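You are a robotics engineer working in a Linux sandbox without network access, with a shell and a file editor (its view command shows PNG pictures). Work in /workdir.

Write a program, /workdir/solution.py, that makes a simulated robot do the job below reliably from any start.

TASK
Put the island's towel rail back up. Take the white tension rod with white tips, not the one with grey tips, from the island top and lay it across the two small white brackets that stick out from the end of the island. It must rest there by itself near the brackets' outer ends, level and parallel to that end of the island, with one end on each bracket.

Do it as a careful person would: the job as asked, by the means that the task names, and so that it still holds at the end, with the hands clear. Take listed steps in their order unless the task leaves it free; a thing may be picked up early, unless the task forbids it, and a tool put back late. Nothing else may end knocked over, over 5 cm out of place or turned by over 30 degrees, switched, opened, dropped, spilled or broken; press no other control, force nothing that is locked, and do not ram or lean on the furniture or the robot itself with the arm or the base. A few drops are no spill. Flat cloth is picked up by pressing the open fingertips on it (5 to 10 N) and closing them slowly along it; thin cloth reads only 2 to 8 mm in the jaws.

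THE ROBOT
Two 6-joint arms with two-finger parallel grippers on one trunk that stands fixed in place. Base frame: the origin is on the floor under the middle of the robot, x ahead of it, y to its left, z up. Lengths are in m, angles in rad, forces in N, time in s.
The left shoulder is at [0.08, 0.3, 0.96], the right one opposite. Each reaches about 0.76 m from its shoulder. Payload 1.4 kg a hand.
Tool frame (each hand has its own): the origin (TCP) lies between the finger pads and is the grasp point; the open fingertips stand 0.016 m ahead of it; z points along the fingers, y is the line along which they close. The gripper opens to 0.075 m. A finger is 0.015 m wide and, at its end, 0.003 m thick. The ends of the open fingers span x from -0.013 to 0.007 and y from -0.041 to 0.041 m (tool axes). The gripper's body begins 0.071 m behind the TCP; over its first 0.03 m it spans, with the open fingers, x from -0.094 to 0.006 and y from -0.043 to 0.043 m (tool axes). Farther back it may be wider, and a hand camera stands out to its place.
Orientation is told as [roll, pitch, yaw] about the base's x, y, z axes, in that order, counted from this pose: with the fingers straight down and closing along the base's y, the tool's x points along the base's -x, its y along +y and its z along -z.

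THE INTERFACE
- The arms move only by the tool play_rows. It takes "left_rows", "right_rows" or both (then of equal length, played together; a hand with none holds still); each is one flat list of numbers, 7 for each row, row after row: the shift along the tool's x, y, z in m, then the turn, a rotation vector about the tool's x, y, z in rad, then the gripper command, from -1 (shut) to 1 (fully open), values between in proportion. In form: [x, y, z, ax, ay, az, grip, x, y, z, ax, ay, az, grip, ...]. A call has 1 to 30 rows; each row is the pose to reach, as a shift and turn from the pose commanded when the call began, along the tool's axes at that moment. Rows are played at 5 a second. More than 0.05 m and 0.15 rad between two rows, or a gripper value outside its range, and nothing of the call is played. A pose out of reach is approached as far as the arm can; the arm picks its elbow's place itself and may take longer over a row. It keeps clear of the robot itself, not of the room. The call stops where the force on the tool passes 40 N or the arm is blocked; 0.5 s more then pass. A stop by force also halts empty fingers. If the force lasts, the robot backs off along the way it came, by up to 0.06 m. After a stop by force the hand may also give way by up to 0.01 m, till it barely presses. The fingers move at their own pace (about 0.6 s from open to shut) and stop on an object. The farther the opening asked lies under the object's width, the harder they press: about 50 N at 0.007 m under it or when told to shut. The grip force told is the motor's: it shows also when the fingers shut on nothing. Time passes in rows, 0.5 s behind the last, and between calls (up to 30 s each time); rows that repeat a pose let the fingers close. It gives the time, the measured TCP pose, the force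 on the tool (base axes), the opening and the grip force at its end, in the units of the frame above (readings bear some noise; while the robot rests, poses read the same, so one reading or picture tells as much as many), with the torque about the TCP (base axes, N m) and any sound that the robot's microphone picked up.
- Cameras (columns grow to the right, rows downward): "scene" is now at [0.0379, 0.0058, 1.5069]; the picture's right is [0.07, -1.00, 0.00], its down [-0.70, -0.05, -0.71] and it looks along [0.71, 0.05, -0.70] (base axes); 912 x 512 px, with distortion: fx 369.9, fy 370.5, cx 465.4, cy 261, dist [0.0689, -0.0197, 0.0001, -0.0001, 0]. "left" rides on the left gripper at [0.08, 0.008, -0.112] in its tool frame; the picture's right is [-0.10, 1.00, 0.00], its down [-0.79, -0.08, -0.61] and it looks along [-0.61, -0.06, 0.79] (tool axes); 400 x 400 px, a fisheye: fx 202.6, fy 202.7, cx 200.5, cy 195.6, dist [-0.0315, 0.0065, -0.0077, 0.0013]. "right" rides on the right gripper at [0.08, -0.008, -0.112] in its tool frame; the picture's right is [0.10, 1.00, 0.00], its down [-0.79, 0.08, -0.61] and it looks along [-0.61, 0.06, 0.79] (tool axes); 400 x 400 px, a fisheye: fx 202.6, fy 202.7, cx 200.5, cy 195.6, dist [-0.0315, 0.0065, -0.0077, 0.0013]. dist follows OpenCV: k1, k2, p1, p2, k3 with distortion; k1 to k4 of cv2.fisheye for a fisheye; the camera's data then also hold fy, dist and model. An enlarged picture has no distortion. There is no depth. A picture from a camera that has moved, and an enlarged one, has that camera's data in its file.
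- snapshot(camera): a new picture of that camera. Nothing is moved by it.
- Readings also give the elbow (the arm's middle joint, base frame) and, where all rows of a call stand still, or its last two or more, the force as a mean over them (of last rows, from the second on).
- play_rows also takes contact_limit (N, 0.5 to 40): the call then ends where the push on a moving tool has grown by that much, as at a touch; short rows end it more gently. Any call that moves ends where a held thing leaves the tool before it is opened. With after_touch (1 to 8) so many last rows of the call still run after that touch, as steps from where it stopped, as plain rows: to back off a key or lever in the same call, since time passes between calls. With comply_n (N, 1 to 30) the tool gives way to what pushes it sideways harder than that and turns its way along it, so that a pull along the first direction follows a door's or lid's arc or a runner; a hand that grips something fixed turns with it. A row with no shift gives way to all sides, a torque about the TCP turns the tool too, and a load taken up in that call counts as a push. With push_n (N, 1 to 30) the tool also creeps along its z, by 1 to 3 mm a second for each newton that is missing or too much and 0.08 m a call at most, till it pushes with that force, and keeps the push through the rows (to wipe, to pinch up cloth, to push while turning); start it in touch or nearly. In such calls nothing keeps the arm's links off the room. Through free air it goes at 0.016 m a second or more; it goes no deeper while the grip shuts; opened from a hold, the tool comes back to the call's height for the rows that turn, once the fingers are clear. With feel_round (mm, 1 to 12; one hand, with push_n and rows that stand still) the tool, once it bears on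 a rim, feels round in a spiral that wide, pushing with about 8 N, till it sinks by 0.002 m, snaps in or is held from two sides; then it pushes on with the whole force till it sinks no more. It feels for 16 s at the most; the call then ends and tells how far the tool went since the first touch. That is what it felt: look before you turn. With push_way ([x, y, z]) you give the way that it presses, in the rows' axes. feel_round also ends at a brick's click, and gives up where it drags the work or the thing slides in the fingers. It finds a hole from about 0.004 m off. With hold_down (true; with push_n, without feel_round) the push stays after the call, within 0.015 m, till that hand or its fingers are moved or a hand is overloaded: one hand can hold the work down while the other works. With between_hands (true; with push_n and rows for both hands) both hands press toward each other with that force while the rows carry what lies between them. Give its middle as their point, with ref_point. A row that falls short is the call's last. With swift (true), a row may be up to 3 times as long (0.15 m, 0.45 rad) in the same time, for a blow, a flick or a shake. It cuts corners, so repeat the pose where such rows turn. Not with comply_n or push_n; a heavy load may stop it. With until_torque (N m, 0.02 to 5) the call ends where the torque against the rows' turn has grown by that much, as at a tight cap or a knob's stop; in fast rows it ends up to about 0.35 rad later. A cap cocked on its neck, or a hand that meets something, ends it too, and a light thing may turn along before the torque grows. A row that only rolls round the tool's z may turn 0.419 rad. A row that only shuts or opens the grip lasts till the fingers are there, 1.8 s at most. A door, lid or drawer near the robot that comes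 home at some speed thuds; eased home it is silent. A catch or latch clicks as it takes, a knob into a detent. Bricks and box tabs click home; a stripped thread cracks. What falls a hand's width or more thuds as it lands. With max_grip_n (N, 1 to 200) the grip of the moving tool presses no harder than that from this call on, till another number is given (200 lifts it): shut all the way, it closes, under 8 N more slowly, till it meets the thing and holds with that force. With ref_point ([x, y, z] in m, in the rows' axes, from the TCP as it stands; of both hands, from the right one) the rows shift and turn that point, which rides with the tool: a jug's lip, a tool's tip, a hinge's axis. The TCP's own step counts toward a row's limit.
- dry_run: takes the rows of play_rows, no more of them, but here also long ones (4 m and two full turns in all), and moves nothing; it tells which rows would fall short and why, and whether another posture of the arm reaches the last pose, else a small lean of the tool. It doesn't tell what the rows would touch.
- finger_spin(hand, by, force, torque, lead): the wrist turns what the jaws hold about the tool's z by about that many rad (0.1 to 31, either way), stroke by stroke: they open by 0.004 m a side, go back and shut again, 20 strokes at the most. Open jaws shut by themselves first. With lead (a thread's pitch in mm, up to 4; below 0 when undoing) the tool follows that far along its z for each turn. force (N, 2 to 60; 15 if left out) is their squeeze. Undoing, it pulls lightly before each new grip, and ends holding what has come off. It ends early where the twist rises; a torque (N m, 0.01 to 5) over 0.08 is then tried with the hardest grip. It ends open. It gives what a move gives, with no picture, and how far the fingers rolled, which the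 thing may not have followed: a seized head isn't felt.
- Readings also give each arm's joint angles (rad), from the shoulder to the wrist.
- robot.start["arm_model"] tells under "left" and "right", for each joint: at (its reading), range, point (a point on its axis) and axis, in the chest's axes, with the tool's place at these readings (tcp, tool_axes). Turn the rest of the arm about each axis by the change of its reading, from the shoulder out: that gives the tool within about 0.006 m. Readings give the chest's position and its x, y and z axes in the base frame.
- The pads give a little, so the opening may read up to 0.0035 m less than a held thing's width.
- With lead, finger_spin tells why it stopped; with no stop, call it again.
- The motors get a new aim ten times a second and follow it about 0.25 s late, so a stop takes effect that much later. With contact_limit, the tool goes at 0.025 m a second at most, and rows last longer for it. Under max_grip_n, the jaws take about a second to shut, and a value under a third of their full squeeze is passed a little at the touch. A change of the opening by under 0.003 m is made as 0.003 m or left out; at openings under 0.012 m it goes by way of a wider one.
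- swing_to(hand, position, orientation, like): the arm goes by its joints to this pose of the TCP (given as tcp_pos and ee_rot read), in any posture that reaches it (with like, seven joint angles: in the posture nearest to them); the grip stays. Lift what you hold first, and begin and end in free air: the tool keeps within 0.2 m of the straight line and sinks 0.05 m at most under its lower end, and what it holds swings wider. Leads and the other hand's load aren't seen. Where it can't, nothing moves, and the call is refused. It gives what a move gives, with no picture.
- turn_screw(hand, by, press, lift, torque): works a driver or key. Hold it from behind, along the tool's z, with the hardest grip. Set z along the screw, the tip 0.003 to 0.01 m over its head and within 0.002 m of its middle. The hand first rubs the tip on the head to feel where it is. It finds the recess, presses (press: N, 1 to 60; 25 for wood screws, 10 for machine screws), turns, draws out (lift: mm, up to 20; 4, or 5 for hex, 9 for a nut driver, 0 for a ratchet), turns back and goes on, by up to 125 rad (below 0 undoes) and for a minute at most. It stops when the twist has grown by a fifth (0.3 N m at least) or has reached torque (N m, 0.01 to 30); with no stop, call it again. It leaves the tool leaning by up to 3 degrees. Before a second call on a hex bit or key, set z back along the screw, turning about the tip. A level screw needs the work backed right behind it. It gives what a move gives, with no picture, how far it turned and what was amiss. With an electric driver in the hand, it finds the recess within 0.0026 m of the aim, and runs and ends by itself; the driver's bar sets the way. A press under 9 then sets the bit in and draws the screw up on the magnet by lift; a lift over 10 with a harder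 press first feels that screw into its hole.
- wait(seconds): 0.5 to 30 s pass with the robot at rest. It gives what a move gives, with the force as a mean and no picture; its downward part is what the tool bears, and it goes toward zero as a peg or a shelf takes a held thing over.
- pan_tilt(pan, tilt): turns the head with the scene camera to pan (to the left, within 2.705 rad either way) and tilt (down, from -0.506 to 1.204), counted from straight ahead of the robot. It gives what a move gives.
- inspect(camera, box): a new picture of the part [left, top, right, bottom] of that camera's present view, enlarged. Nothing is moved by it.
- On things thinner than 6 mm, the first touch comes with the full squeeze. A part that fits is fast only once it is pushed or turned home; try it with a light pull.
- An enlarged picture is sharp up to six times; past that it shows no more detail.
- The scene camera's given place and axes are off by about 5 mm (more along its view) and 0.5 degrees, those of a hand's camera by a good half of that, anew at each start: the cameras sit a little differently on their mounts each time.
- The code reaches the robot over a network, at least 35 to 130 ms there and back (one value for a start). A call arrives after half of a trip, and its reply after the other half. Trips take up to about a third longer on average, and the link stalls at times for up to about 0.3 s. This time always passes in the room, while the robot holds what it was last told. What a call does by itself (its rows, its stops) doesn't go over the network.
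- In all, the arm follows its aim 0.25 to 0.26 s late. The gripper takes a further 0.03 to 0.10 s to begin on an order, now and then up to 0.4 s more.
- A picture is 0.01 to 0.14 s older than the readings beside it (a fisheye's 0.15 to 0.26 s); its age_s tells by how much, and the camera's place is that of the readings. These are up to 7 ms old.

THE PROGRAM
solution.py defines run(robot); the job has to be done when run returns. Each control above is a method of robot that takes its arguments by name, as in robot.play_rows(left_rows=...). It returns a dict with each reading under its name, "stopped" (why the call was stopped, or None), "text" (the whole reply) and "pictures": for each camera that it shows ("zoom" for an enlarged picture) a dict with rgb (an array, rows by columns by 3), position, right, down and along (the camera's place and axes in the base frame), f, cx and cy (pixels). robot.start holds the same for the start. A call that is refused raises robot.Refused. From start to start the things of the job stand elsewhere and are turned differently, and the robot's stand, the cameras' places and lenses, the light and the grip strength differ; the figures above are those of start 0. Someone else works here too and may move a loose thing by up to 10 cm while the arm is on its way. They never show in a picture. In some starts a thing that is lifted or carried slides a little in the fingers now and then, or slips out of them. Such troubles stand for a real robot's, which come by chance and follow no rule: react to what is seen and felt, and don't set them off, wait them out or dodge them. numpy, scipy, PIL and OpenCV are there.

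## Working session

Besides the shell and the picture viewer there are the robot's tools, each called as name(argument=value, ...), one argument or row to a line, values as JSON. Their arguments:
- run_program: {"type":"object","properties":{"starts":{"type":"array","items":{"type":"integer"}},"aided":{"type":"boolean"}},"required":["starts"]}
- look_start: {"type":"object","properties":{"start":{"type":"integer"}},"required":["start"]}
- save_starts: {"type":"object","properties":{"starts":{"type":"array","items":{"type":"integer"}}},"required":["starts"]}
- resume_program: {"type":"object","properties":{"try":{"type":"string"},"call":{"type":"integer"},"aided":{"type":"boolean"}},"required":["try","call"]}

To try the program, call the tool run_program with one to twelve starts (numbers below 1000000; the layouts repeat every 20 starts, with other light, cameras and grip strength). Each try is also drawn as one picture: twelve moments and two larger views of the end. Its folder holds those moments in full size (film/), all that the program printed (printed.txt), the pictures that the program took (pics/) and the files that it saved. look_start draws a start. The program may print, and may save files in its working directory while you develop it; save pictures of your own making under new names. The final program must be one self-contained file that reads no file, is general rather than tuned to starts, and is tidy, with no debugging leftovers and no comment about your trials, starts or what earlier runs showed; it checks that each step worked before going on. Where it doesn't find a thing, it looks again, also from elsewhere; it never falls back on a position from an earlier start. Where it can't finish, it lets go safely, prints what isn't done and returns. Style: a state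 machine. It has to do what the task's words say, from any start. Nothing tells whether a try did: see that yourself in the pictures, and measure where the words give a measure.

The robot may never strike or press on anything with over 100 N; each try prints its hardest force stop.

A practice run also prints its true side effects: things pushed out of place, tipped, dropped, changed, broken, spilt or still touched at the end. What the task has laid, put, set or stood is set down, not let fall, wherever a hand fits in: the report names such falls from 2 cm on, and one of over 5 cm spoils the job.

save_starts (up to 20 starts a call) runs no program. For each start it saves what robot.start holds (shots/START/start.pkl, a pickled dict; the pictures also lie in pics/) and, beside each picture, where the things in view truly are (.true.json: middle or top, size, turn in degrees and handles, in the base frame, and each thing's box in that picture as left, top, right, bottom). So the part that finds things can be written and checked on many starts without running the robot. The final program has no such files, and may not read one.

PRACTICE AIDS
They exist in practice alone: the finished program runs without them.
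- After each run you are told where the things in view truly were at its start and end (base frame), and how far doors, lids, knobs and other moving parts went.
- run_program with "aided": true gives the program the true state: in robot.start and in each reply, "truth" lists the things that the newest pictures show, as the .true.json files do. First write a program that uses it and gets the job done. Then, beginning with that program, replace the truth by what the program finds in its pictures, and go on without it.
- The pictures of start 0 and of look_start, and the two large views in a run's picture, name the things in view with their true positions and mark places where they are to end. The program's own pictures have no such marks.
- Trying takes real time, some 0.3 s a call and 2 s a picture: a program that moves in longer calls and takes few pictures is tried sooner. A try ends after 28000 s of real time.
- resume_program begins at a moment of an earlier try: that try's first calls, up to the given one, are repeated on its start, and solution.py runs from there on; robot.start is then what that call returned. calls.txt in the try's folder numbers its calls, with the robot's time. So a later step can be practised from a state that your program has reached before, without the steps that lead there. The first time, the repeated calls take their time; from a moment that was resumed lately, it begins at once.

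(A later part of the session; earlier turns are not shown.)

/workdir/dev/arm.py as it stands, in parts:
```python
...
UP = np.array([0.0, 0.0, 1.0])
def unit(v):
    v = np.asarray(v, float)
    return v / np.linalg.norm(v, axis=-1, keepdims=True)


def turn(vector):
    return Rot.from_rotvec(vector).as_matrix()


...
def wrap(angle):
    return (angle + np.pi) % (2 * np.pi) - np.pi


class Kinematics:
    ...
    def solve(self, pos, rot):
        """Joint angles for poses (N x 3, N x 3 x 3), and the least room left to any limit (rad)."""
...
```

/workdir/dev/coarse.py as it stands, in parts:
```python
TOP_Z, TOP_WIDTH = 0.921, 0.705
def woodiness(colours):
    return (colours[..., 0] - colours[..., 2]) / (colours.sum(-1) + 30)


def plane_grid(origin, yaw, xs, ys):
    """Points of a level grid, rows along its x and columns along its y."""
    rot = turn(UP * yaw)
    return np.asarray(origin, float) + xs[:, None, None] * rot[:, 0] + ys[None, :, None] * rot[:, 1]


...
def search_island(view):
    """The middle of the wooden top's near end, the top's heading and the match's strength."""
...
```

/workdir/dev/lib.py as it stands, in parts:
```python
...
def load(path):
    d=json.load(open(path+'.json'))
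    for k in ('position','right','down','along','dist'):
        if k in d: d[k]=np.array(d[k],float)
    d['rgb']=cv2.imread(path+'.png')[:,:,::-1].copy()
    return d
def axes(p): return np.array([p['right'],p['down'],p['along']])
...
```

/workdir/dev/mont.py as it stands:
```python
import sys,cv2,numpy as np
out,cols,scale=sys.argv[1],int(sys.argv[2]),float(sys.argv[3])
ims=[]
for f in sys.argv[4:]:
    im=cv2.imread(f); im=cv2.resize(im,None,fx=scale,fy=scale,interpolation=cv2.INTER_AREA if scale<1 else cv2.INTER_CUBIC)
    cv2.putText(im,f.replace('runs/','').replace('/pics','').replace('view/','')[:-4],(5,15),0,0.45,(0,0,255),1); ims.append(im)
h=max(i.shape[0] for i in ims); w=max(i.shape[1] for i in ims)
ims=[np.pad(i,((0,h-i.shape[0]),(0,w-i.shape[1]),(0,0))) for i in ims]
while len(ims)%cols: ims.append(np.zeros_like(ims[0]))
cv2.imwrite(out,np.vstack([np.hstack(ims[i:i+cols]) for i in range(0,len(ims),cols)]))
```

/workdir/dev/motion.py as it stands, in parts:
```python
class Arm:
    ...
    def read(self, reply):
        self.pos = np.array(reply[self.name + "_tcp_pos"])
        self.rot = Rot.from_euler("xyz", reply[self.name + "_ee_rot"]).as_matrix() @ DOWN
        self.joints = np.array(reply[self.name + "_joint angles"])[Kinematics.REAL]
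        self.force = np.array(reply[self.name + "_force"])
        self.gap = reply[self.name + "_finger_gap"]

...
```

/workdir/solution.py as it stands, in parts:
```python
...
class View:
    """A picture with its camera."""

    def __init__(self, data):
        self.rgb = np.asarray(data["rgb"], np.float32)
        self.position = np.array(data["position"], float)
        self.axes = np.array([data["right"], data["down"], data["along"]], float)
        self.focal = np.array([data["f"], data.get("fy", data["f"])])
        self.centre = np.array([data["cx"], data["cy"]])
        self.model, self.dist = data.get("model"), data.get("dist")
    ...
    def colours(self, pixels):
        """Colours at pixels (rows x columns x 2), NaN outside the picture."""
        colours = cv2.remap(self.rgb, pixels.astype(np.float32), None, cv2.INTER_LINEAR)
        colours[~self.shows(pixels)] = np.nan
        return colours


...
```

View /workdir/view/a.png

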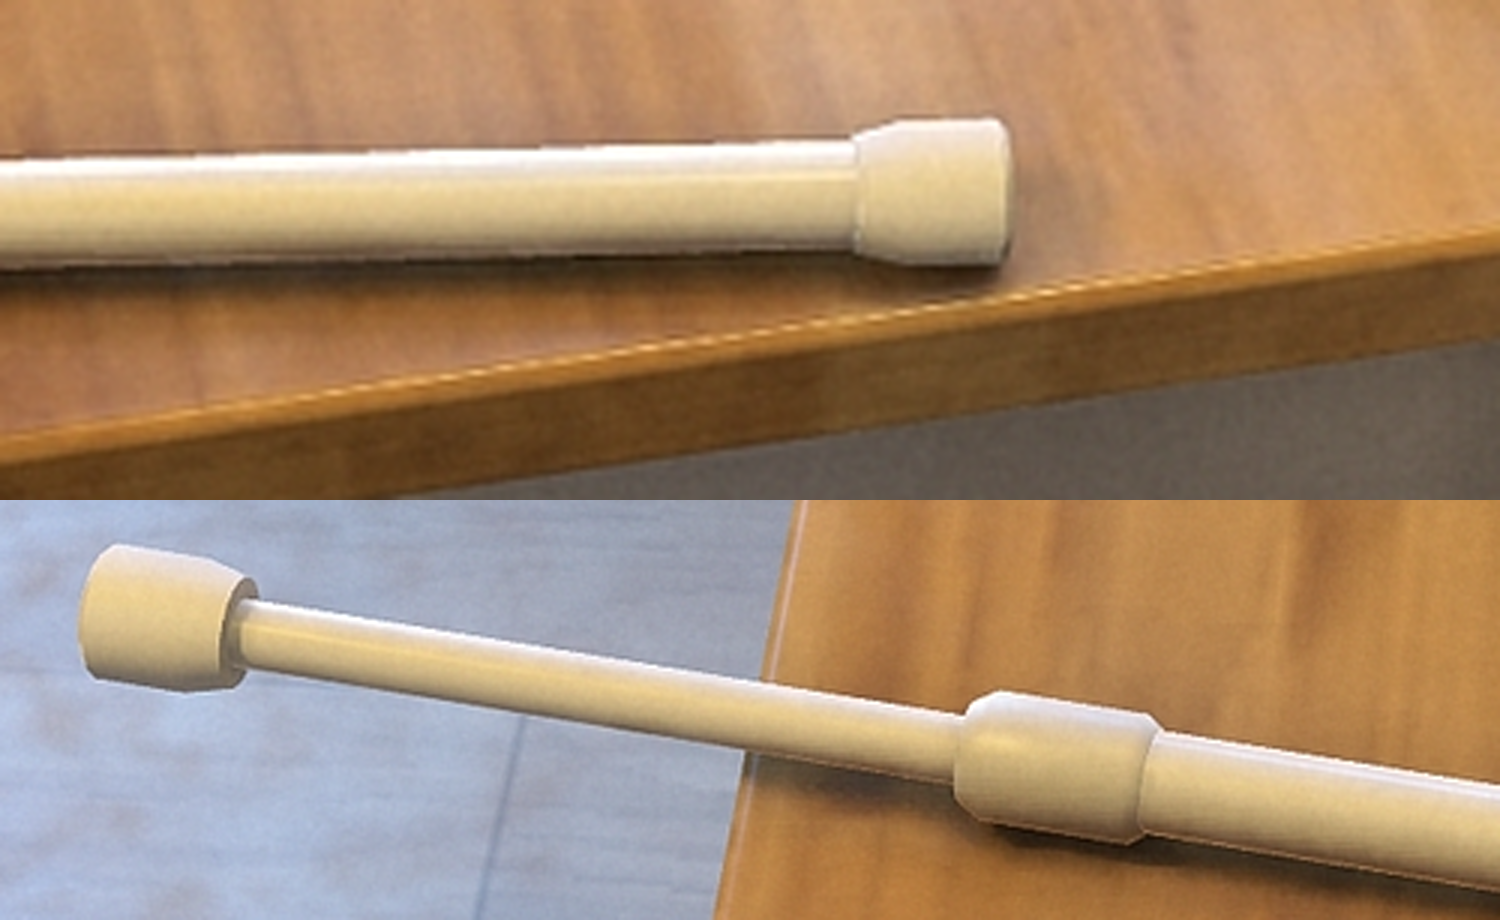

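```bash
cd /workdir; cat > dev/cam.py <<'EOF'
class View:
    """A picture with its camera."""

    def __init__(self, data):
        self.rgb = np.asarray(data["rgb"], np.float32)
        self.position = np.array(data["position"], float)
        self.axes = np.array([data["right"], data["down"], data["along"]], float)
        self.focal = np.array([data["f"], data.get("fy", data["f"])])
        self.centre = np.array([data["cx"], data["cy"]])
        self.model, self.dist = data.get("model"), data.get("dist")
        self.size = np.array(self.rgb.shape[1::-1])
        self.fields = {}

    def project(self, points):
        c = (np.asarray(points, float) - self.position) @ self.axes.T
        radius = np.hypot(c[..., 0], c[..., 1]) + 1e-12
        angle = np.minimum(np.arctan2(radius, c[..., 2]), 1.5)
        if self.model == "fisheye":
            angle = np.minimum(angle, 1.3)
            spread = angle * np.polyval([*self.dist[::-1], 1], angle ** 2)
        elif self.model:
            spread = np.tan(angle)
            spread = spread * np.polyval([self.dist[4], self.dist[1], self.dist[0], 1], np.minimum(spread ** 2, 3))
        else:
            spread = np.tan(angle)
        return c[..., :2] * (spread / radius)[..., None] * self.focal + self.centre

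    def shows(self, pixels, margin=1):
        return ((pixels >= margin) & (pixels <= self.size - 1 - margin)).all(-1)

    def colours(self, pixels):
        """Colours at pixels (rows x columns x 2), NaN outside the picture."""
        colours = cv2.remap(self.rgb, pixels.astype(np.float32), None, cv2.INTER_LINEAR)
        colours[~self.shows(pixels)] = np.nan
        return colours

    def edge_field(self, blur):
        """Edge direction (as a doubled angle) and strength at each pixel, spread over `blur` pixels."""
        if not self.fields:
            image = cv2.GaussianBlur(self.rgb, (0, 0), 1.0)
            gx, gy = (cv2.Sobel(image, cv2.CV_32F, *order, scale=1 / 8) for order in ((1, 0), (0, 1)))
            xx, yy, xy = (gx * gx).sum(2), (gy * gy).sum(2), (gx * gy).sum(2)
            power = xx + yy
            floor = 20 + 1.5 * cv2.GaussianBlur(power, (0, 0), 2.0)
            self.fields[0] = np.dstack([yy - xx, -2 * xy]) / (power + floor)[..., None]
        if blur not in self.fields:
            self.fields[blur] = cv2.GaussianBlur(self.fields[0], (0, 0), blur) * np.hypot(1.6, blur)
        return self.fields[blur]
EOF
cat > dev/fit.py <<'EOF'
class Match:
    """An outline laid over pictures, linear in its parameters (counted in standard deviations)."""

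    def __init__(self, outline, views, params, sigma, hidden):
        self.parts = []
        for view in views:
            points, tangents, weights = outline(params, view.position)
            pixels = view.project(points)
            way = view.project(points + 1e-4 * tangents) - pixels
            doubled = 2 * np.arctan2(way[:, 1], way[:, 0])
            keep = view.shows(pixels, 3) & (weights > 0) & ~hidden(view.position, points)
            if keep.any():
                slopes = [(view.project(outline(params + 0.01 * step, view.position)[0]) - pixels)[keep] / 0.01
                          for step in np.diag(sigma)]
                self.parts.append((view, keep, pixels[keep], np.reshape(slopes, (len(sigma), -1)),
                                   np.stack([np.cos(doubled), np.sin(doubled)], 1)[keep], weights[keep]))

    def values(self, steps, blur):
        """How well each outline point lies on an edge, one array for each picture."""
        for view, _, pixels, slopes, ways, _ in self.parts:
            moved = (pixels + (steps @ slopes).reshape(len(steps), -1, 2)).astype(np.float32)
            field = cv2.remap(view.edge_field(blur), moved, None, cv2.INTER_LINEAR)
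            yield (field * ways).sum(2)

    def score(self, steps, blur):
        return sum((v @ part[5] for v, part in zip(self.values(steps, blur), self.parts)), np.zeros(len(steps)))


def nothing_hidden(eye, points):
    return np.zeros(len(points), bool)


def fit_outline(outline, views, prior, sigma, blurs, hidden=nothing_hidden, start=None, spread=1.0):
    """The parameters at which the outline best lies on the pictures' edges, searched coarse to fine."""
    random = np.random.default_rng(0)
    prior, sigma = np.asarray(prior, float), np.asarray(sigma, float)
    mean = np.zeros(len(sigma)) if start is None else (start - prior) / sigma
    cover = np.eye(len(sigma)) * spread ** 2
    for blur in blurs:
        match, anchor = Match(outline, views, prior + mean * sigma, sigma, hidden), mean
        for _ in range(5):
            tries = random.multivariate_normal(mean, cover, 1200)
            scores = match.score(tries - anchor, blur) - 0.5 * (tries ** 2).sum(1)
            best = tries[np.argsort(scores)[-60:]]
            cover = 0.25 * cover + (best - mean).T @ (best - mean) / len(best)
            mean = best[-20:].mean(0)
    return prior + mean * sigma


def support(outline, views, params, hidden=nothing_hidden):
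    """For each outline point, how clear an edge the pictures show there (NaN where none shows it)."""
    match = Match(outline, views, params, np.full(len(params), 1e-3), hidden)
    found = np.full(len(outline(params, views[0].position)[0]), np.nan)
    for values, part in zip(match.values(np.zeros((1, len(params))), 1.0), match.parts):
        found[part[1]] = np.fmax(found[part[1]], values[0])
    return found
EOF
cat > dev/island.py <<'EOF'
S = dict(under=0.900, left=0.228, right=-0.472, seam=-0.254, bz=0.8665, half=0.187, t=0.0075, end=-0.096, bottom=0.805)


def island_outline(params, eye, S=S):
    """Edges of the top's end and of the brackets. params: place and heading, then the camera's turn and shift."""
    origin, rot = np.array([params[0], params[1], 0]), turn(UP * params[2])
    side = ((eye - origin) @ rot)[1]
    lines = [([0, S['right'] + 0.01, S['under']], [0, S['left'] - 0.01, S['under']], 70, 1)]
    for y, sign in ((S['left'], 1), (S['right'], -1)):
        lower = sign * (side - y) > 0
        z = S['under'] if lower else TOP_Z - 0.001
        lines.append(([0.01, y, z], [0.3, y, z], 30, 1))
    for y in (S['seam'] - 0.0012, S['seam'] + 0.0012):
        lines.append(([0.01, y, TOP_Z], [0.3, y, TOP_Z], 20, 1))
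    for middle in (S['half'], -S['half']):
        for sign in (1, -1):
            y = middle + sign * S['t']
            lines.append(([S['end'] + 0.012, y, S['bz']], [-0.005, y, S['bz']], 20, 1))
            lines.append(([S['end'], y, S['bz'] - 0.012], [S['end'], y, S['bottom'] + 0.012], 8, 1))
            lines.append(([S['end'] + 0.012, y, S['bottom']], [-0.04, y, S['bottom']], 8, sign * (side - y) > 0.08))
        lines.append(([S['end'] + 0.001, middle - 0.005, S['bottom'] + 0.005], [S['end'] + 0.001, middle + 0.005, S['bottom'] + 0.005], 4, 1))
    points = np.vstack([np.linspace(a, b, n) for a, b, n, _ in lines]) @ rot.T + origin
    tangents = np.vstack([np.tile(unit(np.subtract(b, a)), (n, 1)) for a, b, n, _ in lines]) @ rot.T
    weights = np.hstack([np.full(n, float(w)) for _, _, n, w in lines])
    return (points - eye - params[6:9]) @ turn(params[3:6]) + eye, tangents, weights


ISLAND_SIGMA = [0.012, 0.012, 0.02, 0.008, 0.008, 0.008, 0.005, 0.005, 0.005]
EOF
cat > dev/common.py <<'EOF'
import sys,glob,time,json,pickle,os; sys.path.insert(0,'/workdir/dev')
from lib import load
import numpy as np, cv2
np.set_printoptions(precision=4,suppress=True,linewidth=200)
def draw(view,outline,params,scale=1,hidden=None):
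    im=cv2.resize(view.rgb[:,:,::-1].astype(np.uint8),None,fx=scale,fy=scale,interpolation=cv2.INTER_CUBIC)
    p,t,w=outline(params,view.position)
    h=hidden(view.position,p) if hidden else np.zeros(len(p),bool)
    for q,ww,hh in zip(view.project(p),w,h):
        if ww>0 and abs(q).max()<5000: cv2.circle(im,tuple(int(v) for v in ((q+0.5)*scale-0.5)*16),20,(0,0,255) if hh else (0,255,0),-1,cv2.LINE_AA,4)
    return im
EOF
cat > dev/t_island.py <<'EOF'
exec(open('dev/common.py').read())
for f in ('arm','cam','coarse','fit','island'): exec(open(f'dev/{f}.py').read())
res={}
for s in (0,3,5,6,10,12,14,15,16,18):
    d=f'runs/006_start{s}/pics/'
    wide=View(load(d+'005_scene')); zs=[View(load(d+f'00{i}_zoom')) for i in (6,7,8,9)]
    sc,mid,yaw=search_island(wide)
    o=mid+turn(UP*yaw)@[0.012,0.122,0]
    prior=np.r_[o[:2],yaw,np.zeros(6)]
    t=time.time()
    p=fit_outline(island_outline,zs[:1],prior,ISLAND_SIGMA,(6,3,1.5))
    p=fit_outline(island_outline,zs,prior,ISLAND_SIGMA,(3,1.5),start=p,spread=0.2)
    print(s,p,np.nanmean(support(island_outline,zs,p)),time.time()-t)
    res[s]=(prior,p)
    for i in range(4): cv2.imwrite(f'view/i{s}_{i}.png',draw(zs[i],island_outline,p))
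pickle.dump(res,open('dev/isl.pkl','wb'))
EOF
python3 dev/t_island.py;  python3 dev/mont.py view/a.png 3 0.66 view/i{0,5,6}_{0,2,3}.png
```

```text
0 [ 0.5749 -0.0969 -0.0043  0.0051 -0.0018 -0.0006 -0.0001 -0.0006 -0.0167] 0.6388484400420767 0.6087775230407715
3 [ 0.3916  0.3262  0.7861  0.0113  0.0007 -0.0011 -0.0002 -0.0009 -0.0004] 0.6074080446571319 0.6001849174499512
5 [ 0.5233  0.232  -0.7694 -0.0066 -0.0004 -0.0015  0.002   0.0012 -0.0047] 0.5723515322283933 0.5786089897155762
6 [ 0.4755 -0.0935  0.7843  0.0118 -0.0148 -0.0008 -0.0012 -0.0002 -0.0131] 0.610609495402497 0.5692534446716309
10 [ 0.5641 -0.1012  0.0103  0.0089 -0.011   0.003  -0.0031 -0.0016  0.0023] 0.5953420948634646 0.5766177177429199
12 [ 0.5122 -0.0501 -0.0046 -0.0014 -0.0103  0.0008  0.0002  0.0001 -0.0088] 0.6065086367318495 0.5570476055145264
14 [ 0.4287  0.3604  0.7745  0.0056  0.0031  0.0002  0.0007  0.0001 -0.0075] 0.6129574528966477 0.5630698204040527Traceback (most recent call last):
  File "/workdir/dev/t_island.py", line 6, in <module>
    wide=View(load(d+'005_scene')); zs=[View(load(d+f'00{i}_zoom')) for i in (6,7,8,9)]
              ~~~~^^^^^^^^^^^^^^^
  File "/workdir/dev/lib.py", line 4, in load
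    d=json.load(open(path+'.json'))
                ~~~~^^^^^^^^^^^^^^
FileNotFoundError: [Errno 2] No such file or directory: 'runs/006_start15/pics/005_scene.json'
```

View /workdir/view/a.png

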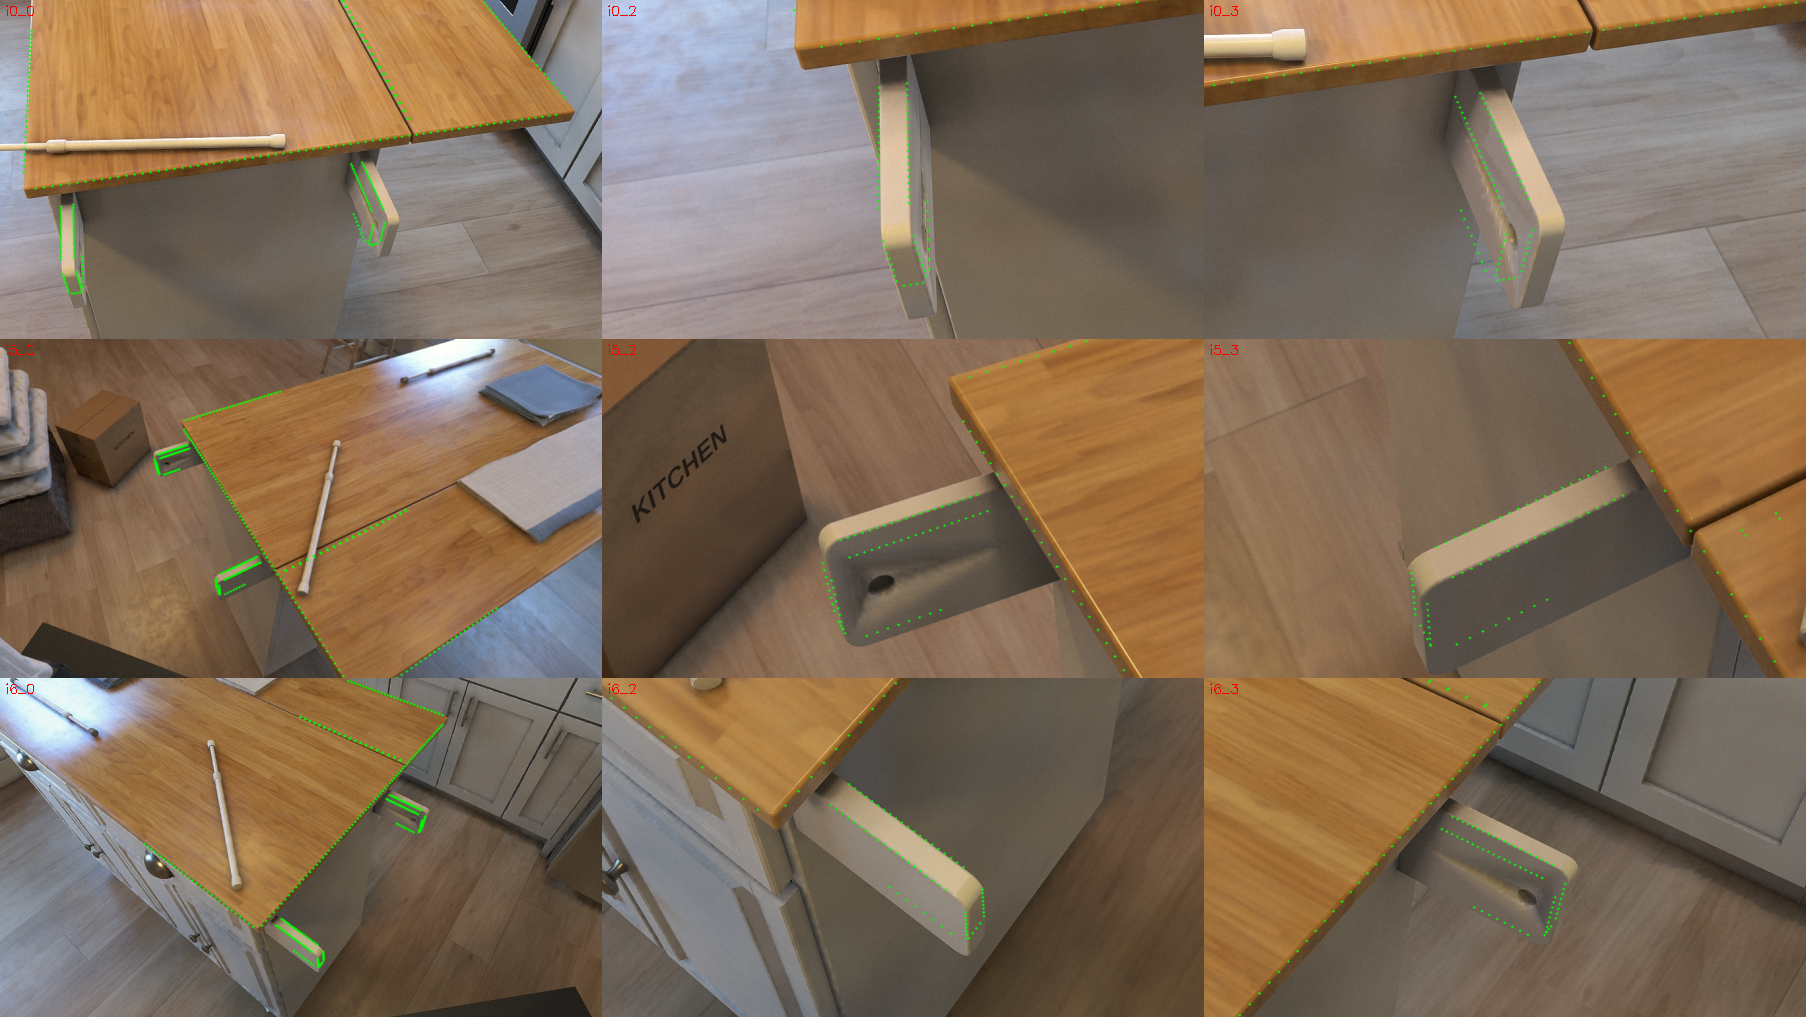

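```bash
cd /workdir; cat > dev/t_ba.py <<'EOF'
exec(open('dev/common.py').read())
for f in ('arm','cam','coarse','fit','island'): exec(open(f'dev/{f}.py').read())
from scipy.optimize import least_squares
names=['under','left','seam','bz','half','t','flat','end','bottom']
x0=[0.9,0.235,-0.25,0.8665,0.193,0.0075,-0.085,-0.096,0.79]
def P(S):
    L,R=S['half'],-S['half']; t=S['t']
    return dict(cl=(0,S['left'],S['under']),cu=(0,S['left'],0.920),sl=(0,S['seam'],S['under']),su=(0,S['seam'],0.920),
      Lo=(None,L+t,S['bz']),Li=(None,L-t,S['bz']),Ro=(None,R-t,S['bz']),Ri=(None,R+t,S['bz']),
      Lof=(S['flat'],L+t,S['bz']),Lif=(S['flat'],L-t,S['bz']),Rof=(S['flat'],R-t,S['bz']),Rif=(S['flat'],R+t,S['bz']),
      Lob=(None,L+t,S['bottom']),Lib=(None,L-t,S['bottom']),Rob=(None,R-t,S['bottom']),Rib=(None,R+t,S['bottom']),
      Loe=(S['end'],L+t,None),Lie=(S['end'],L-t,None))
obs={(0,8,602,0):[('cl',803,68),('cu',797,47),('Lo',880,100),('Lof',882,236),('Li',906,100),('Lif',910,236)],
(0,9,1204,0):[('sl',1592,51),('su',1590,31),('Ri',1480,92),('Rif',1536,218),('Ro',1504,88),('Rof',1562,214)],
(5,8,602,339):[('cu',950,380),('cl',952,402),('Lof',830,524),('Lo',985,475),('Lif',842,538),('Li',995,488),('Lib',862,646),('Lib',1058,580),('Loe',820,545),('Loe',836,630)],
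(5,9,1204,339):[('su',1694,529),('sl',1690,555),('Rif',1418,553),('Ri',1615,465),('Rof',1436,579),('Ro',1632,490),('Rob',1460,668),('Rob',1680,563)],
(6,8,602,678):[('cu',778,813),('cl',778,829),('Lo',829,799),('Lof',959,896),('Li',844,782),('Lif',974,878),('Lob',800,825),('Lob',962,951),('Lie',984,910),('Loe',968,930)],
(6,9,1204,678):[('su',1502,724),('sl',1502,740),('Ro',1458,803),('Rof',1571,858),('Ri',1448,814),('Rif',1561,870),('Rib',1400,866),('Rib',1537,941)]}
V={k:View(load(f'runs/006_start{k[0]}/pics/00{k[1]}_zoom')) for k in obs}
init={0:[0.57,-0.1,0],5:[0.52,0.23,-0.785],6:[0.47,-0.09,0.785]}
def res(x):
    S=dict(zip(names,x)); pts=P(S); r=[]
    for i,s in enumerate((0,5,6)):
        p=x[9+9*i:18+9*i]; r+=list(p[3:]/np.array(ISLAND_SIGMA[3:]))
        for k,ol in obs.items():
            if k[0]!=s: continue
            v=V[k]
            def pr(q):
                w=turn(UP*p[2])@np.array(q,float)+[p[0],p[1],0]
                return v.project((w-v.position-p[6:9])@turn(p[3:6])+v.position)
            for n,u,w in ol:
                px=np.array([u-k[2],w-k[3]])/0.66; q=pts[n]
                if None in q:
                    a=pr([(-0.08 if j==0 else 0.8) if c is None else c for j,c in enumerate(q)]); b=pr([(0 if j==0 else 0.86) if c is None else c for j,c in enumerate(q)])
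                    d=unit(b-a); r.append(((px-a)[0]*d[1]-(px-a)[1]*d[0])/2)
                else: r+=list((pr(q)-px)/3)
    return np.array(r)
x=np.r_[x0,np.concatenate([np.r_[init[s],np.zeros(6)] for s in (0,5,6)])]
o=least_squares(res,x,x_scale=0.01,loss='soft_l1')
sd=np.sqrt(np.diag(np.linalg.inv(o.jac.T@o.jac)))
for n,v,e in zip(names,o.x,sd): print(n,round(v,4),round(e,4))
print(o.x[9:].reshape(3,9)); print(np.sqrt(np.mean(o.fun**2)))
EOF
python3 dev/t_ba.py; ls runs/006_start15/pics/*.png
```

```text
under 0.9037 0.0013
left 0.237 0.0025
seam -0.2493 0.0027
bz 0.8752 0.0012
half 0.1959 0.002
t 0.0068 0.0002
flat -0.0882 0.0011
end -0.0953 0.0013
bottom 0.7909 0.002
[[ 0.5642 -0.1088  0.0046 -0.002   0.0053 -0.     -0.      0.     -0.0005]
 [ 0.5322  0.2417 -0.7848  0.0022 -0.0135 -0.     -0.     -0.     -0.0072]
 [ 0.4734 -0.1081  0.7807  0.0025  0.0033  0.     -0.      0.      0.0101]]
1.0818807013738792
runs/006_start15/pics/000_left.png
runs/006_start15/pics/000_right.png
runs/006_start15/pics/000_scene.png
runs/006_start15/pics/002_scene.png
runs/006_start15/pics/004_scene.png
runs/006_start15/pics/005_zoom.png
runs/006_start15/pics/006_zoom.png
runs/006_start15/pics/007_zoom.png
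runs/006_start15/pics/008_zoom.png
```

```bash
cd /workdir; sed -i 's/^S = dict.*/S = dict(under=0.9037, left=0.237, right=-0.466, seam=-0.2493, bz=0.8752, half=0.1959, t=0.0068, end=-0.0953, bottom=0.791, sw=0.002, up=0.920, fup=0.919)/; s/S\[.seam.\] - 0.0012, S\[.seam.\] + 0.0012/S["seam"] - S["sw"], S["seam"] + S["sw"]/; s/else TOP_Z - 0.001/else S["up"]/' dev/island.py
cat > dev/rod.py <<'EOF'
Q = dict(L=0.405, cap=0.0086, c1=0.013, c2=0.019, cr=0.0070, thick=0.0062, thin=0.0043, k0=0.266, k1=0.2695, k2=0.285, k3=0.289, kr=0.0087, kr0=0.007, kr3=0.006, er=0.008)
LYING_Z = TOP_Z + 0.0086


def rod_axis(rod):
    """A rod is (x, y, z of its middle, heading, slope); its axis points to the thin end."""
    return np.array([np.cos(rod[3]) * np.cos(rod[4]), np.sin(rod[3]) * np.cos(rod[4]), np.sin(rod[4])])


def rod_outline(rod, eye, Q=Q):
    L = Q['L']
    sections = [(0.002, Q['cap'], Q['c1'], Q['cap'], 4), (Q['c1'], Q['cap'], Q['c2'], Q['cr'], 3),
                (Q['c2'] + 0.003, Q['thick'], Q['k0'] - 0.003, Q['thick'], 50),
                (Q['k0'], Q['kr0'], Q['k1'], Q['kr'], 3), (Q['k1'], Q['kr'], Q['k2'], Q['kr'], 6), (Q['k2'], Q['kr'], Q['k3'], Q['kr3'], 3),
                (Q['k3'] + 0.003, Q['thin'], L - Q['c2'] - 0.003, Q['thin'], 20),
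                (L - Q['c2'], Q['cr'], L - Q['c1'], Q['cap'], 3), (L - Q['c1'], Q['cap'], L - 0.002, Q['cap'], 4)]
    along, radius, slope = np.hstack([[s0 + (s1 - s0) * (np.arange(n) + 0.5) / n - L / 2, r0 + (r1 - r0) * (np.arange(n) + 0.5) / n,
                                       np.full(n, (r1 - r0) / (s1 - s0))] for s0, r0, s1, r1, n in sections])
    axis = rod_axis(rod)
    offset = eye - rod[:3]
    square = offset - axis * (offset @ axis)
    toward, distance = unit(square), np.linalg.norm(square)
    across = np.cross(axis, toward)
    sine = (slope * (offset @ axis - along) + radius) / distance
    points, tangents, weights = [], [], []
    for side in (1, -1):
        radial = side * across * np.sqrt(np.maximum(1 - sine ** 2, 0))[:, None] + toward * np.clip(sine, -1, 1)[:, None]
        points.append(rod[:3] + along[:, None] * axis + radius[:, None] * radial)
        tangents.append(axis + slope[:, None] * radial)
        weights.append(abs(sine) < 0.9)
    angles = np.linspace(-0.9, 0.9, 9)[:, None]
    for end in (-1, 1):
        bulge = -np.sign(end * (offset @ axis) - L / 2) * toward
        points.append(rod[:3] + end * L / 2 * axis + Q['er'] * (np.sin(angles) * across + np.cos(angles) * bulge))
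        tangents.append(np.cos(angles) * across - np.sin(angles) * bulge)
        weights.append(np.ones(len(angles)))
    return np.vstack(points), np.vstack(tangents), np.hstack(weights)


def pale_lines(view, origin, heading, count=4):
    """Thin pale lines on the island's top, strongest first, each as a point and a heading."""
    cell = 0.004
    span = np.arange(-0.62, 0.62, cell)
    middle = origin + turn(UP * heading) @ [0.3, -0.11, 0]
    found = []
    for yaw in np.radians(np.arange(0, 180, 2.0)):
        grid = plane_grid([middle[0], middle[1], LYING_Z], yaw, span, span)
        wood = np.nan_to_num(woodiness(view.colours(view.project(grid))))
        ridge = np.minimum(np.roll(wood, 4, 1), np.roll(wood, -4, 1)) - wood
        local = (grid - origin) @ turn(UP * heading)
        on_top = (local[..., 0] > 0) & (local[..., 1] < S['left']) & (local[..., 1] > S['right'])
        line = cv2.blur((np.clip(ridge, 0, 0.2) * on_top).astype(np.float32), (1, 60))
        for _ in range(3):
            row, col = np.unravel_index(line.argmax(), line.shape)
            found.append((line[row, col], grid[row, col], yaw))
            line[:, max(col - 8, 0):col + 9] = 0
    lines = []
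    for strength, point, yaw in sorted(found, key=lambda f: -f[0]):
        if strength > 0.04 and all(np.linalg.norm(np.cross(point - p, turn(UP * y)[:, 0])) > 0.04 for _, p, y in lines):
            lines.append((strength, point, yaw))
    return lines[:count]


LYING_SIGMA = [0.006, 0.006, 0.001, 0.025, 0.003]


def rod_on_line(views, point, yaw):
    """The rod that best fits a line on the top: slid along it, either way round."""
    best = (-np.inf, None)
    for heading in (yaw, yaw + np.pi):
        rod = np.r_[point, heading, 0]
        rod = fit_outline(rod_outline, views, rod, LYING_SIGMA, (3, 1.5))
        rods = [rod + np.r_[shift * rod_axis(rod), 0, 0] for shift in np.arange(-0.15, 0.15, 0.003)]
        scores = [Match(rod_outline, views, r, np.ones(1)[:0], nothing_hidden).score(np.zeros((1, 0)), 1.5)[0] for r in rods]
        rod = fit_outline(rod_outline, views, rods[int(np.argmax(scores))], LYING_SIGMA, (2, 1), spread=0.4)
        best = max(best, (np.nan_to_num(support(rod_outline, views, rod)).mean(), rod), key=lambda b: b[0])
    return best
EOF
python3 - <<'EOF'
s=open('/workdir/dev/fit.py').read()
s=s.replace("np.reshape(slopes, (len(sigma), -1))","np.reshape(slopes, (len(sigma), 2 * keep.sum()))")
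open('/workdir/dev/fit.py','w').write(s)
EOF
cat >> dev/common.py <<'EOF'
def pics(d,kind): return [f[:-4] for f in sorted(glob.glob(f'{d}/pics/*_{kind}.png'))]
def true_rod(s):
    th=json.load(open(f'/workdir/shots/{s%20}/pics/000_scene.true.json'))['things']
    t=th[0]; yaw=np.radians(t['yaw']); c=np.array(t['centre'])
    for e in th:
        if e['name'].startswith('sprung'): d=np.array(e['centre'])-c; yaw=np.arctan2(d[1],d[0])
    return np.r_[c+0.058*np.array([np.cos(yaw),np.sin(yaw),0]),yaw,0]
def corrected(v,p):
    import copy; w=copy.copy(v); w.position=v.position+p[6:9]; w.axes=v.axes@turn(p[3:6]).T; return w
EOF
cat > dev/t_island.py <<'EOF'
exec(open('dev/common.py').read())
for f in ('arm','cam','coarse','fit','island','rod'): exec(open(f'dev/{f}.py').read())
res={}
for s in (0,3,5,6,10,12,14,15,16,18):
    d=f'runs/006_start{s}'
    wide=View(load(pics(d,'scene')[-1])); zs=[View(load(f)) for f in pics(d,'zoom')]
    sc,mid,yaw=search_island(wide)
    o=mid+turn(UP*yaw)@[0.0,0.115,0]
    prior=np.r_[o[:2],yaw,np.zeros(6)]
    t=time.time()
    p=fit_outline(island_outline,zs[:1],prior,ISLAND_SIGMA,(6,3,1.5))
    p=fit_outline(island_outline,zs,prior,ISLAND_SIGMA,(3,1.5),start=p,spread=0.2)
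    print(s,p,np.nanmean(support(island_outline,zs,p)),time.time()-t)
    for i in range(4): cv2.imwrite(f'view/i{s}_{i}.png',draw(zs[i],island_outline,p))
    cz=[corrected(z,p) for z in zs]; t=time.time()
    lines=pale_lines(corrected(wide,p),np.r_[p[:2],0],p[2])
    print('   ',[(round(float(l[0]),3),l[1][:2].round(2)) for l in lines],time.time()-t)
    q,rod=rod_on_line(cz[:1],*lines[0][1:]); e=rod-true_rod(s); e[3]=wrap(e[3]); print('   ',q,e,time.time()-t)
    cv2.imwrite(f'view/r{s}.png',draw(cz[0],rod_outline,rod))
    res[s]=(prior,p,rod)
pickle.dump(res,open('dev/isl.pkl','wb'))
EOF
python3 dev/t_island.py;  python3 dev/mont.py view/a.png 3 0.66 view/i{0,5,6}_{2,3}.png view/r{0,5,14}.png
```

```text
0 [ 0.5615 -0.1124  0.0069 -0.0082  0.0101 -0.      0.0005  0.0005  0.0006] 0.7078601638033504 0.6571223735809326
    [(0.169, array([0.61, 0.  ])), (0.077, array([ 1.33, -0.  ])), (0.075, array([ 1.2 , -0.53])), (0.053, array([ 0.69, -0.36]))] 1.212641954421997
    0.6186616053787923 [ 0.0064 -0.0032  0.0003  0.0136  0.0003] 1.5035245418548584
3 [ 0.4012  0.314   0.7967 -0.0062 -0.0016 -0.0008 -0.0025 -0.0007  0.0152] 0.6901917167338742 0.5614116191864014
    [(0.186, array([0.44, 0.5 ])), (0.178, array([0.87, 0.95])), (0.087, array([1.13, 0.46])), (0.079, array([0.7 , 0.27]))] 1.1091744899749756
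    0.7549970404086158 [ 0.0023  0.0034 -0.0004  0.017  -0.0014] 1.4389615058898926
5 [ 0.5307  0.2423 -0.7801  0.0113 -0.0093  0.0031 -0.0001 -0.0033 -0.0096] 0.6875051708047228 0.5912919044494629
    [(0.2, array([0.45, 0.01])), (0.082, array([ 0.63, -0.44])), (0.068, array([ 1.26, -0.68])), (0.055, array([ 1.23, -0.33]))] 1.0433018207550049
    0.771907060952904 [-0.0033  0.0054 -0.0002  0.0105 -0.0006] 1.3719687461853027
6 [ 0.48   -0.106   0.7868 -0.0047 -0.0123 -0.0017 -0.0026  0.002  -0.0049] 0.6531324576169225 0.5656650066375732
    [(0.197, array([0.68, 0.14])), (0.057, array([0.97, 0.54])), (0.041, array([ 0.9 , -0.03]))] 1.0061519145965576
    0.7355860457672393 [ 0.0137  0.0025 -0.0017 -0.0059 -0.0013] 1.333143711090088
10 [ 0.5588 -0.1128  0.0139  0.0043  0.0018  0.0026 -0.0041 -0.0012  0.0162] 0.7027117652947248 0.5354125499725342
    [(0.185, array([ 0.69, -0.07])), (0.108, array([1.33, 0.01])), (0.065, array([ 1.3 , -0.52])), (0.064, array([ 0.77, -0.36]))] 0.9776463508605957
    0.4609838515654301 [ 0.021   0.0228 -0.0011  3.1129 -0.0005] 1.2787294387817383
12 [ 0.5114 -0.0643  0.0047 -0.014  -0.0008  0.0006 -0.002   0.0021  0.0077] 0.6627813798509324 0.5449995994567871
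    [(0.197, array([1.3 , 0.05])), (0.173, array([ 0.66, -0.06])), (0.085, array([ 1.13, -0.48])), (0.071, array([ 1.42, -0.09]))] 1.029989242553711
    0.0 [ 0.5791  0.1638 -0.0004  2.4353 -0.    ] 1.1001150608062744
14 [ 0.44    0.3495  0.7852 -0.0088 -0.0013  0.0001 -0.0017 -0.0005  0.0068] 0.7046894877240264 0.5575313568115234
    [(0.18, array([0.71, 0.35])), (0.117, array([0.92, 0.98])), (0.067, array([1.25, 0.57])), (0.046, array([0.76, 0.32]))] 1.0237867832183838
    0.7341773227357549 [ 0.0121 -0.0012 -0.0005 -0.0058  0.0003] 1.3277435302734375
15 [ 0.5452  0.1842 -0.7965  0.0292 -0.0182  0.0001 -0.0037 -0.0028 -0.0069] 0.7008890381757894 0.5618870258331299
    [(0.198, array([ 0.55, -0.02])), (0.06, array([ 0.64, -0.49])), (0.056, array([ 0.57, -0.21])), (0.053, array([ 1.28, -0.72]))] 1.0582425594329834
    0.7415514673373471 [ 0.0047  0.0203 -0.0004  0.0007 -0.0018] 1.3691024780273438
16 [ 0.4509 -0.058   0.0027 -0.0058  0.0058  0.0005 -0.0016  0.0006  0.0098] 0.681617770636372 0.5444996356964111
    [(0.2, array([1.35, 0.05])), (0.162, array([ 0.69, -0.16])), (0.09, array([ 1.06, -0.47])), (0.058, array([ 1.36, -0.08]))] 1.0423858165740967
    0.0 [ 0.5735  0.2705 -0.0004 -0.7679 -0.    ] 1.1107256412506104
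18 [ 0.4571 -0.0717  0.0026 -0.0069  0.0001 -0.0005 -0.0009  0.0003  0.0025] 0.7105962131984687 0.5538222789764404
    [(0.199, array([0.63, 0.01])), (0.195, array([1.25, 0.04])), (0.077, array([ 1.07, -0.49])), (0.048, array([ 0.69, -0.32]))] 1.0353412628173828
    0.6985413134294587 [ 0.0018 -0.0108  0.0008 -0.011   0.005 ] 1.3270206451416016
```

View /workdir/view/a.png

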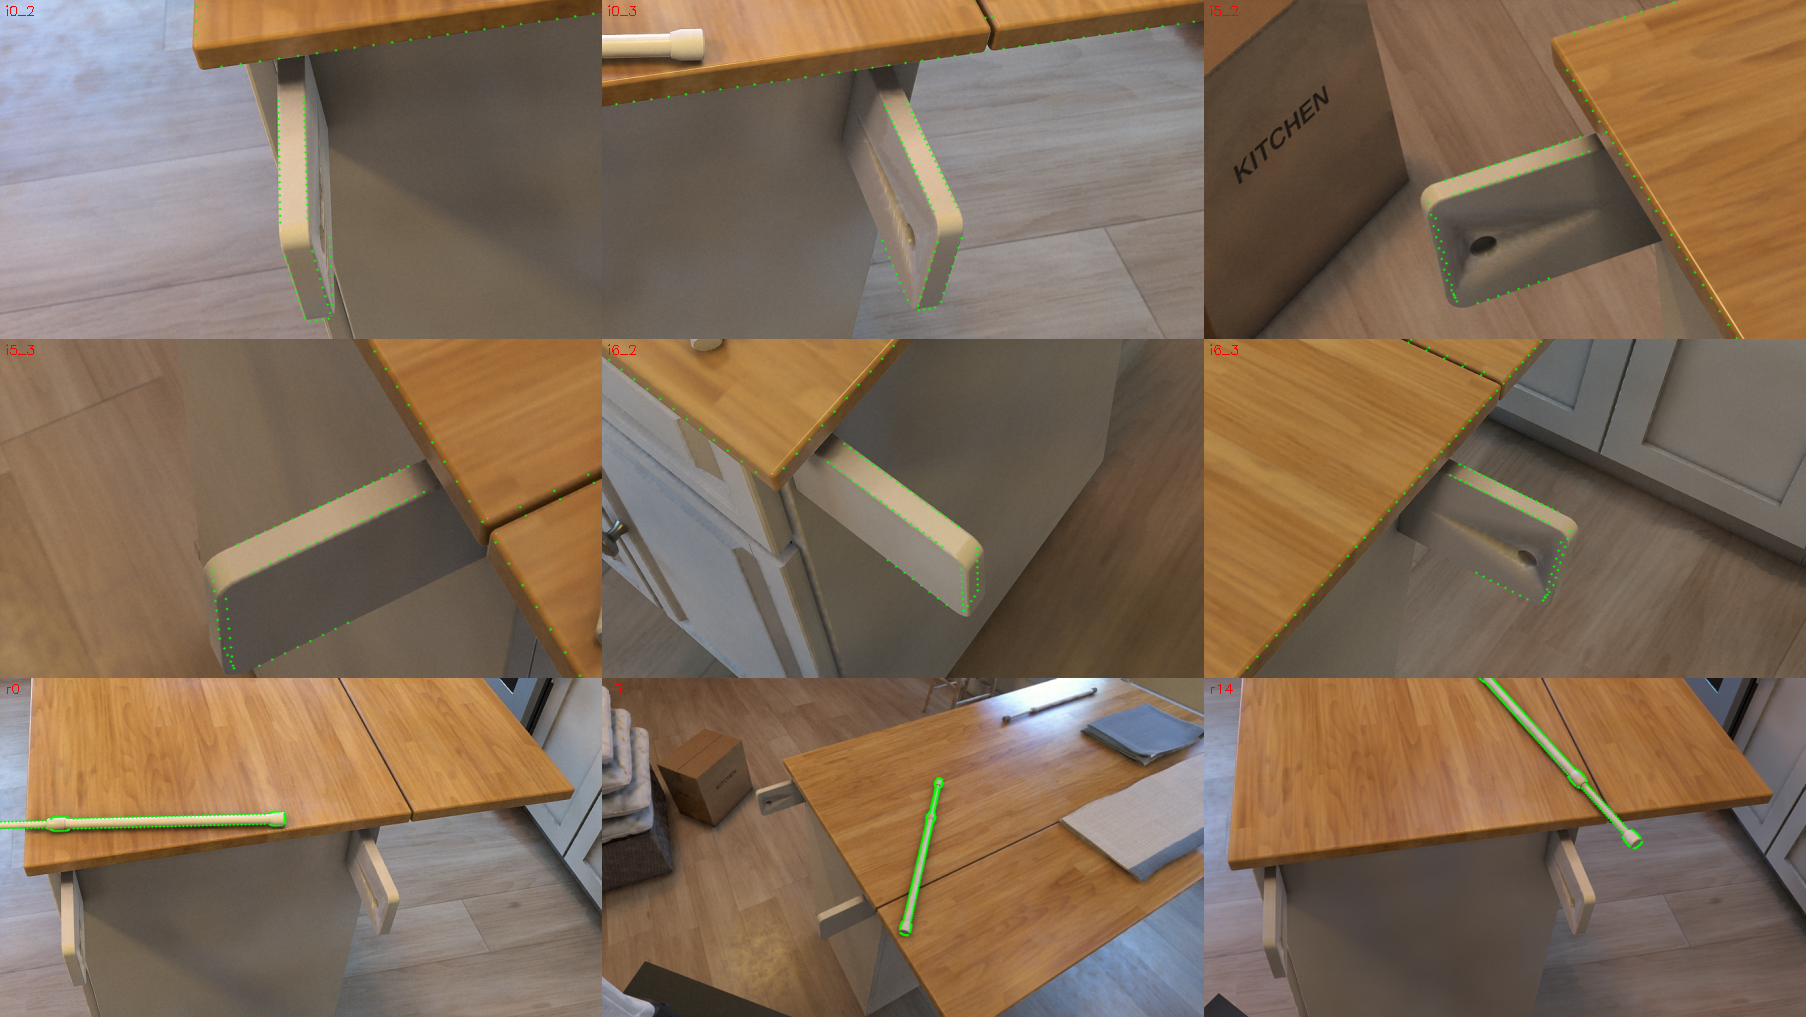

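```bash
cd /workdir; cat > dev/t_cal.py <<'EOF'
exec(open('dev/common.py').read())
for f in ('arm','cam','coarse','fit','island','rod'): exec(open(f'dev/{f}.py').read())
res=pickle.load(open('dev/isl.pkl','rb'))
S['end']=-0.099; S['bottom']=0.793
sk=['under','left','right','seam','bz','half','t','end','bottom','sw','up']; qk=list(Q)
starts=list(res); Z={s:[View(load(f)) for f in pics(f'runs/006_start{s}','zoom')] for s in starts}
ns=len(sk)+len(qk)
sh0=np.r_[[S[k] for k in sk],[Q[k] for k in qk]]; shs=np.r_[[0.004]*(len(sk)-1),0.001,[0.001]*len(qk)]
X={}; PR={}
for s in starts:
    p=res[s][1].copy(); tr=true_rod(s)
    # align the free part of the camera error with the true rod
    r=fit_outline(rod_outline,[corrected(z,p) for z in Z[s][:2]],tr,[0.012,0.012,0.001,0.02,0.003],(6,3,1.5))
    X[s]=np.r_[p,r]; PR[s]=np.r_[p[:2],np.round(p[2]/(np.pi/4))*np.pi/4,np.zeros(6),tr]
    PR[s][11]=0.9296
sig=np.r_[0.1,0.1,0.001,ISLAND_SIGMA[3:],0.0005,0.0005,0.0004,0.004,0.003]
def outl(v,eye):
    s=dict(S); s.update(zip(sk,v[14:])); q=dict(zip(qk,v[14+len(sk):]))
    a=island_outline(v[:9],eye,s); b=rod_outline(v[9:14],eye+v[6:9],q)
    return np.vstack([a[0],(b[0]-eye-v[6:9])@turn(v[3:6])+eye]),np.vstack([a[1],b[1]]),np.r_[a[2],b[2]]
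sh=sh0.copy()
for it,reach in enumerate((8,6,5,4,3,2.5,2,2)):
    n=14*len(starts)+ns; H=np.zeros((n,n)); g=np.zeros(n); rs=[]
    for i,s in enumerate(starts):
        v=np.r_[X[s],sh]; m=Match(outl,Z[s],v,np.full(len(v),1e-3),nothing_hidden)
        idx=np.r_[14*i:14*i+14,n-ns:n]
        for view,keep,px,sl,ways,w in m.parts:
            ang=np.arctan2(ways[:,1],ways[:,0])/2; nr=np.c_[-np.sin(ang),np.cos(ang)]
            off=np.arange(-reach,reach+.01,0.1)
            f=(cv2.remap(view.edge_field(1.0),(px[:,None]+off[None,:,None]*nr[:,None]).astype(np.float32),None,cv2.INTER_CUBIC)*ways[:,None]).sum(2)
            k=f.argmax(1); o=off[k]; ok=(f.max(1)>0.3)&(k>0)&(k<len(off)-1)
            J=(sl.reshape(len(v),-1,2)*nr).sum(2).T*1e3; ww=ok*f.max(1)/(1+(o/(reach/2.5))**2)
            H[np.ix_(idx,idx)]+=(J*ww[:,None]).T@J; g[idx]+=J.T@(ww*o); rs+=list(o[ok])
        d=PR[s]-X[s]; d[12]=wrap(d[12]); H[idx[:14],idx[:14]]+=1/sig**2; g[idx[:14]]+=d/sig**2
    j=np.arange(n-ns,n); H[j,j]+=1/shs**2; g[j]+=(sh0-sh)/shs**2
    dx=np.linalg.solve(H,g)
    for i,s in enumerate(starts): X[s]=X[s]+dx[14*i:14*i+14]
    sh=sh+dx[-ns:]; print(it,len(rs),np.std(rs))
sd=np.sqrt(np.diag(np.linalg.inv(H)))[-ns:]
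print({k:round(float(v),4) for k,v in zip(sk+qk,sh)}); print(sd)
goals={0:[0.481,-0.109],3:[0.347,0.263],15:[0.475,0.219]}
for s in starts:
    print(s,X[s][:9],(X[s]-PR[s])[9:])
    if s in goals: print('   goal',turn(UP*X[s][2]).T@np.r_[np.array(goals[s])-X[s][:2],0])
    for i in range(4): cv2.imwrite(f'view/i{s}_{i}.png',draw(Z[s][i],outl,np.r_[X[s],sh]))
EOF
python3 dev/t_cal.py;  python3 dev/mont.py view/a.png 3 0.66 view/i{0,15,6}_{2,3}.png view/i{10,12,3}_0.png
```

```text
0 10249 2.5885328886011805
1 10208 1.5916542546171437
2 10040 1.207163694989622
3 9929 0.963396613187328
4 9823 0.7740534955343672
5 9686 0.6677191546227702
6 9520 0.5667481241823498
7 9519 0.5434026642602634
{'under': 0.8884, 'left': 0.2358, 'right': -0.4525, 'seam': -0.2462, 'bz': 0.8773, 'half': 0.1933, 't': 0.0072, 'end': -0.1059, 'bottom': 0.7929, 'sw': 0.0001, 'up': 0.9215, 'L': 0.403, 'cap': 0.0084, 'c1': 0.0123, 'c2': 0.0189, 'cr': 0.0065, 'thick': 0.0061, 'thin': 0.0041, 'k0': 0.2666, 'k1': 0.2702, 'k2': 0.285, 'k3': 0.289, 'kr': 0.008, 'kr0': 0.006, 'kr3': 0.008, 'er': 0.0083}
[0.0004 0.0004 0.0007 0.0004 0.0002 0.0003 0.     0.0003 0.0003 0.0001 0.0003 0.0006 0.0001 0.0004 0.001  0.0003 0.     0.     0.0009 0.0005 0.001  0.001  0.0001 0.0005 0.0002 0.0004]
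0 [ 0.5679 -0.1075  0.0001  0.0025  0.0084  0.0023 -0.0025 -0.0039 -0.005 ] [ 0.      0.     -0.0001 -0.0041  0.0023]
   goal [-0.0869 -0.0015  0.    ]
3 [ 0.4107  0.3219  0.7865  0.0029  0.0048 -0.0027  0.0064 -0.0039  0.0095] [-0.0001  0.     -0.0001 -0.0199 -0.0094]
   goal [-0.0866  0.0035  0.    ]
5 [ 0.5365  0.23   -0.7856 -0.0008 -0.003  -0.0035  0.0057  0.0014 -0.0034] [-0.0001 -0.     -0.      0.004  -0.0016]
6 [ 0.4778 -0.1006  0.7855  0.0016 -0.0054  0.0015 -0.0027 -0.0041 -0.0033] [ 0.      0.      0.0001 -0.0034  0.0042]
10 [ 0.5655 -0.1097 -0.0002  0.0163  0.0025 -0.0016 -0.0042 -0.005   0.0118] [ 0.      0.      0.0001  0.0008 -0.0014]
12 [ 0.5142 -0.06   -0.     -0.0052 -0.0014  0.0025 -0.0067 -0.0009  0.0016] [ 0.0001  0.      0.0002 -0.0011 -0.0007]
14 [ 0.4398  0.3577  0.7851  0.0002  0.0043  0.008  -0.     -0.0073  0.0002] [ 0.      0.0001 -0.     -0.0009 -0.0004]
15 [ 0.5388  0.158  -0.786   0.0056 -0.009   0.0027 -0.0107 -0.0101  0.0074] [ 0.0001  0.0001  0.      0.0042 -0.0007]
   goal [-0.0883 -0.0021  0.    ]
16 [ 0.464  -0.0562 -0.      0.0029 -0.0001  0.0034  0.0013 -0.0051  0.002 ] [-0.      0.0001 -0.0002 -0.0024 -0.0001]
18 [ 0.4662 -0.0601  0.0001  0.0055 -0.0004  0.0055  0.0008  0.0006 -0.0026] [-0.     -0.      0.     -0.0034 -0.0015]
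```

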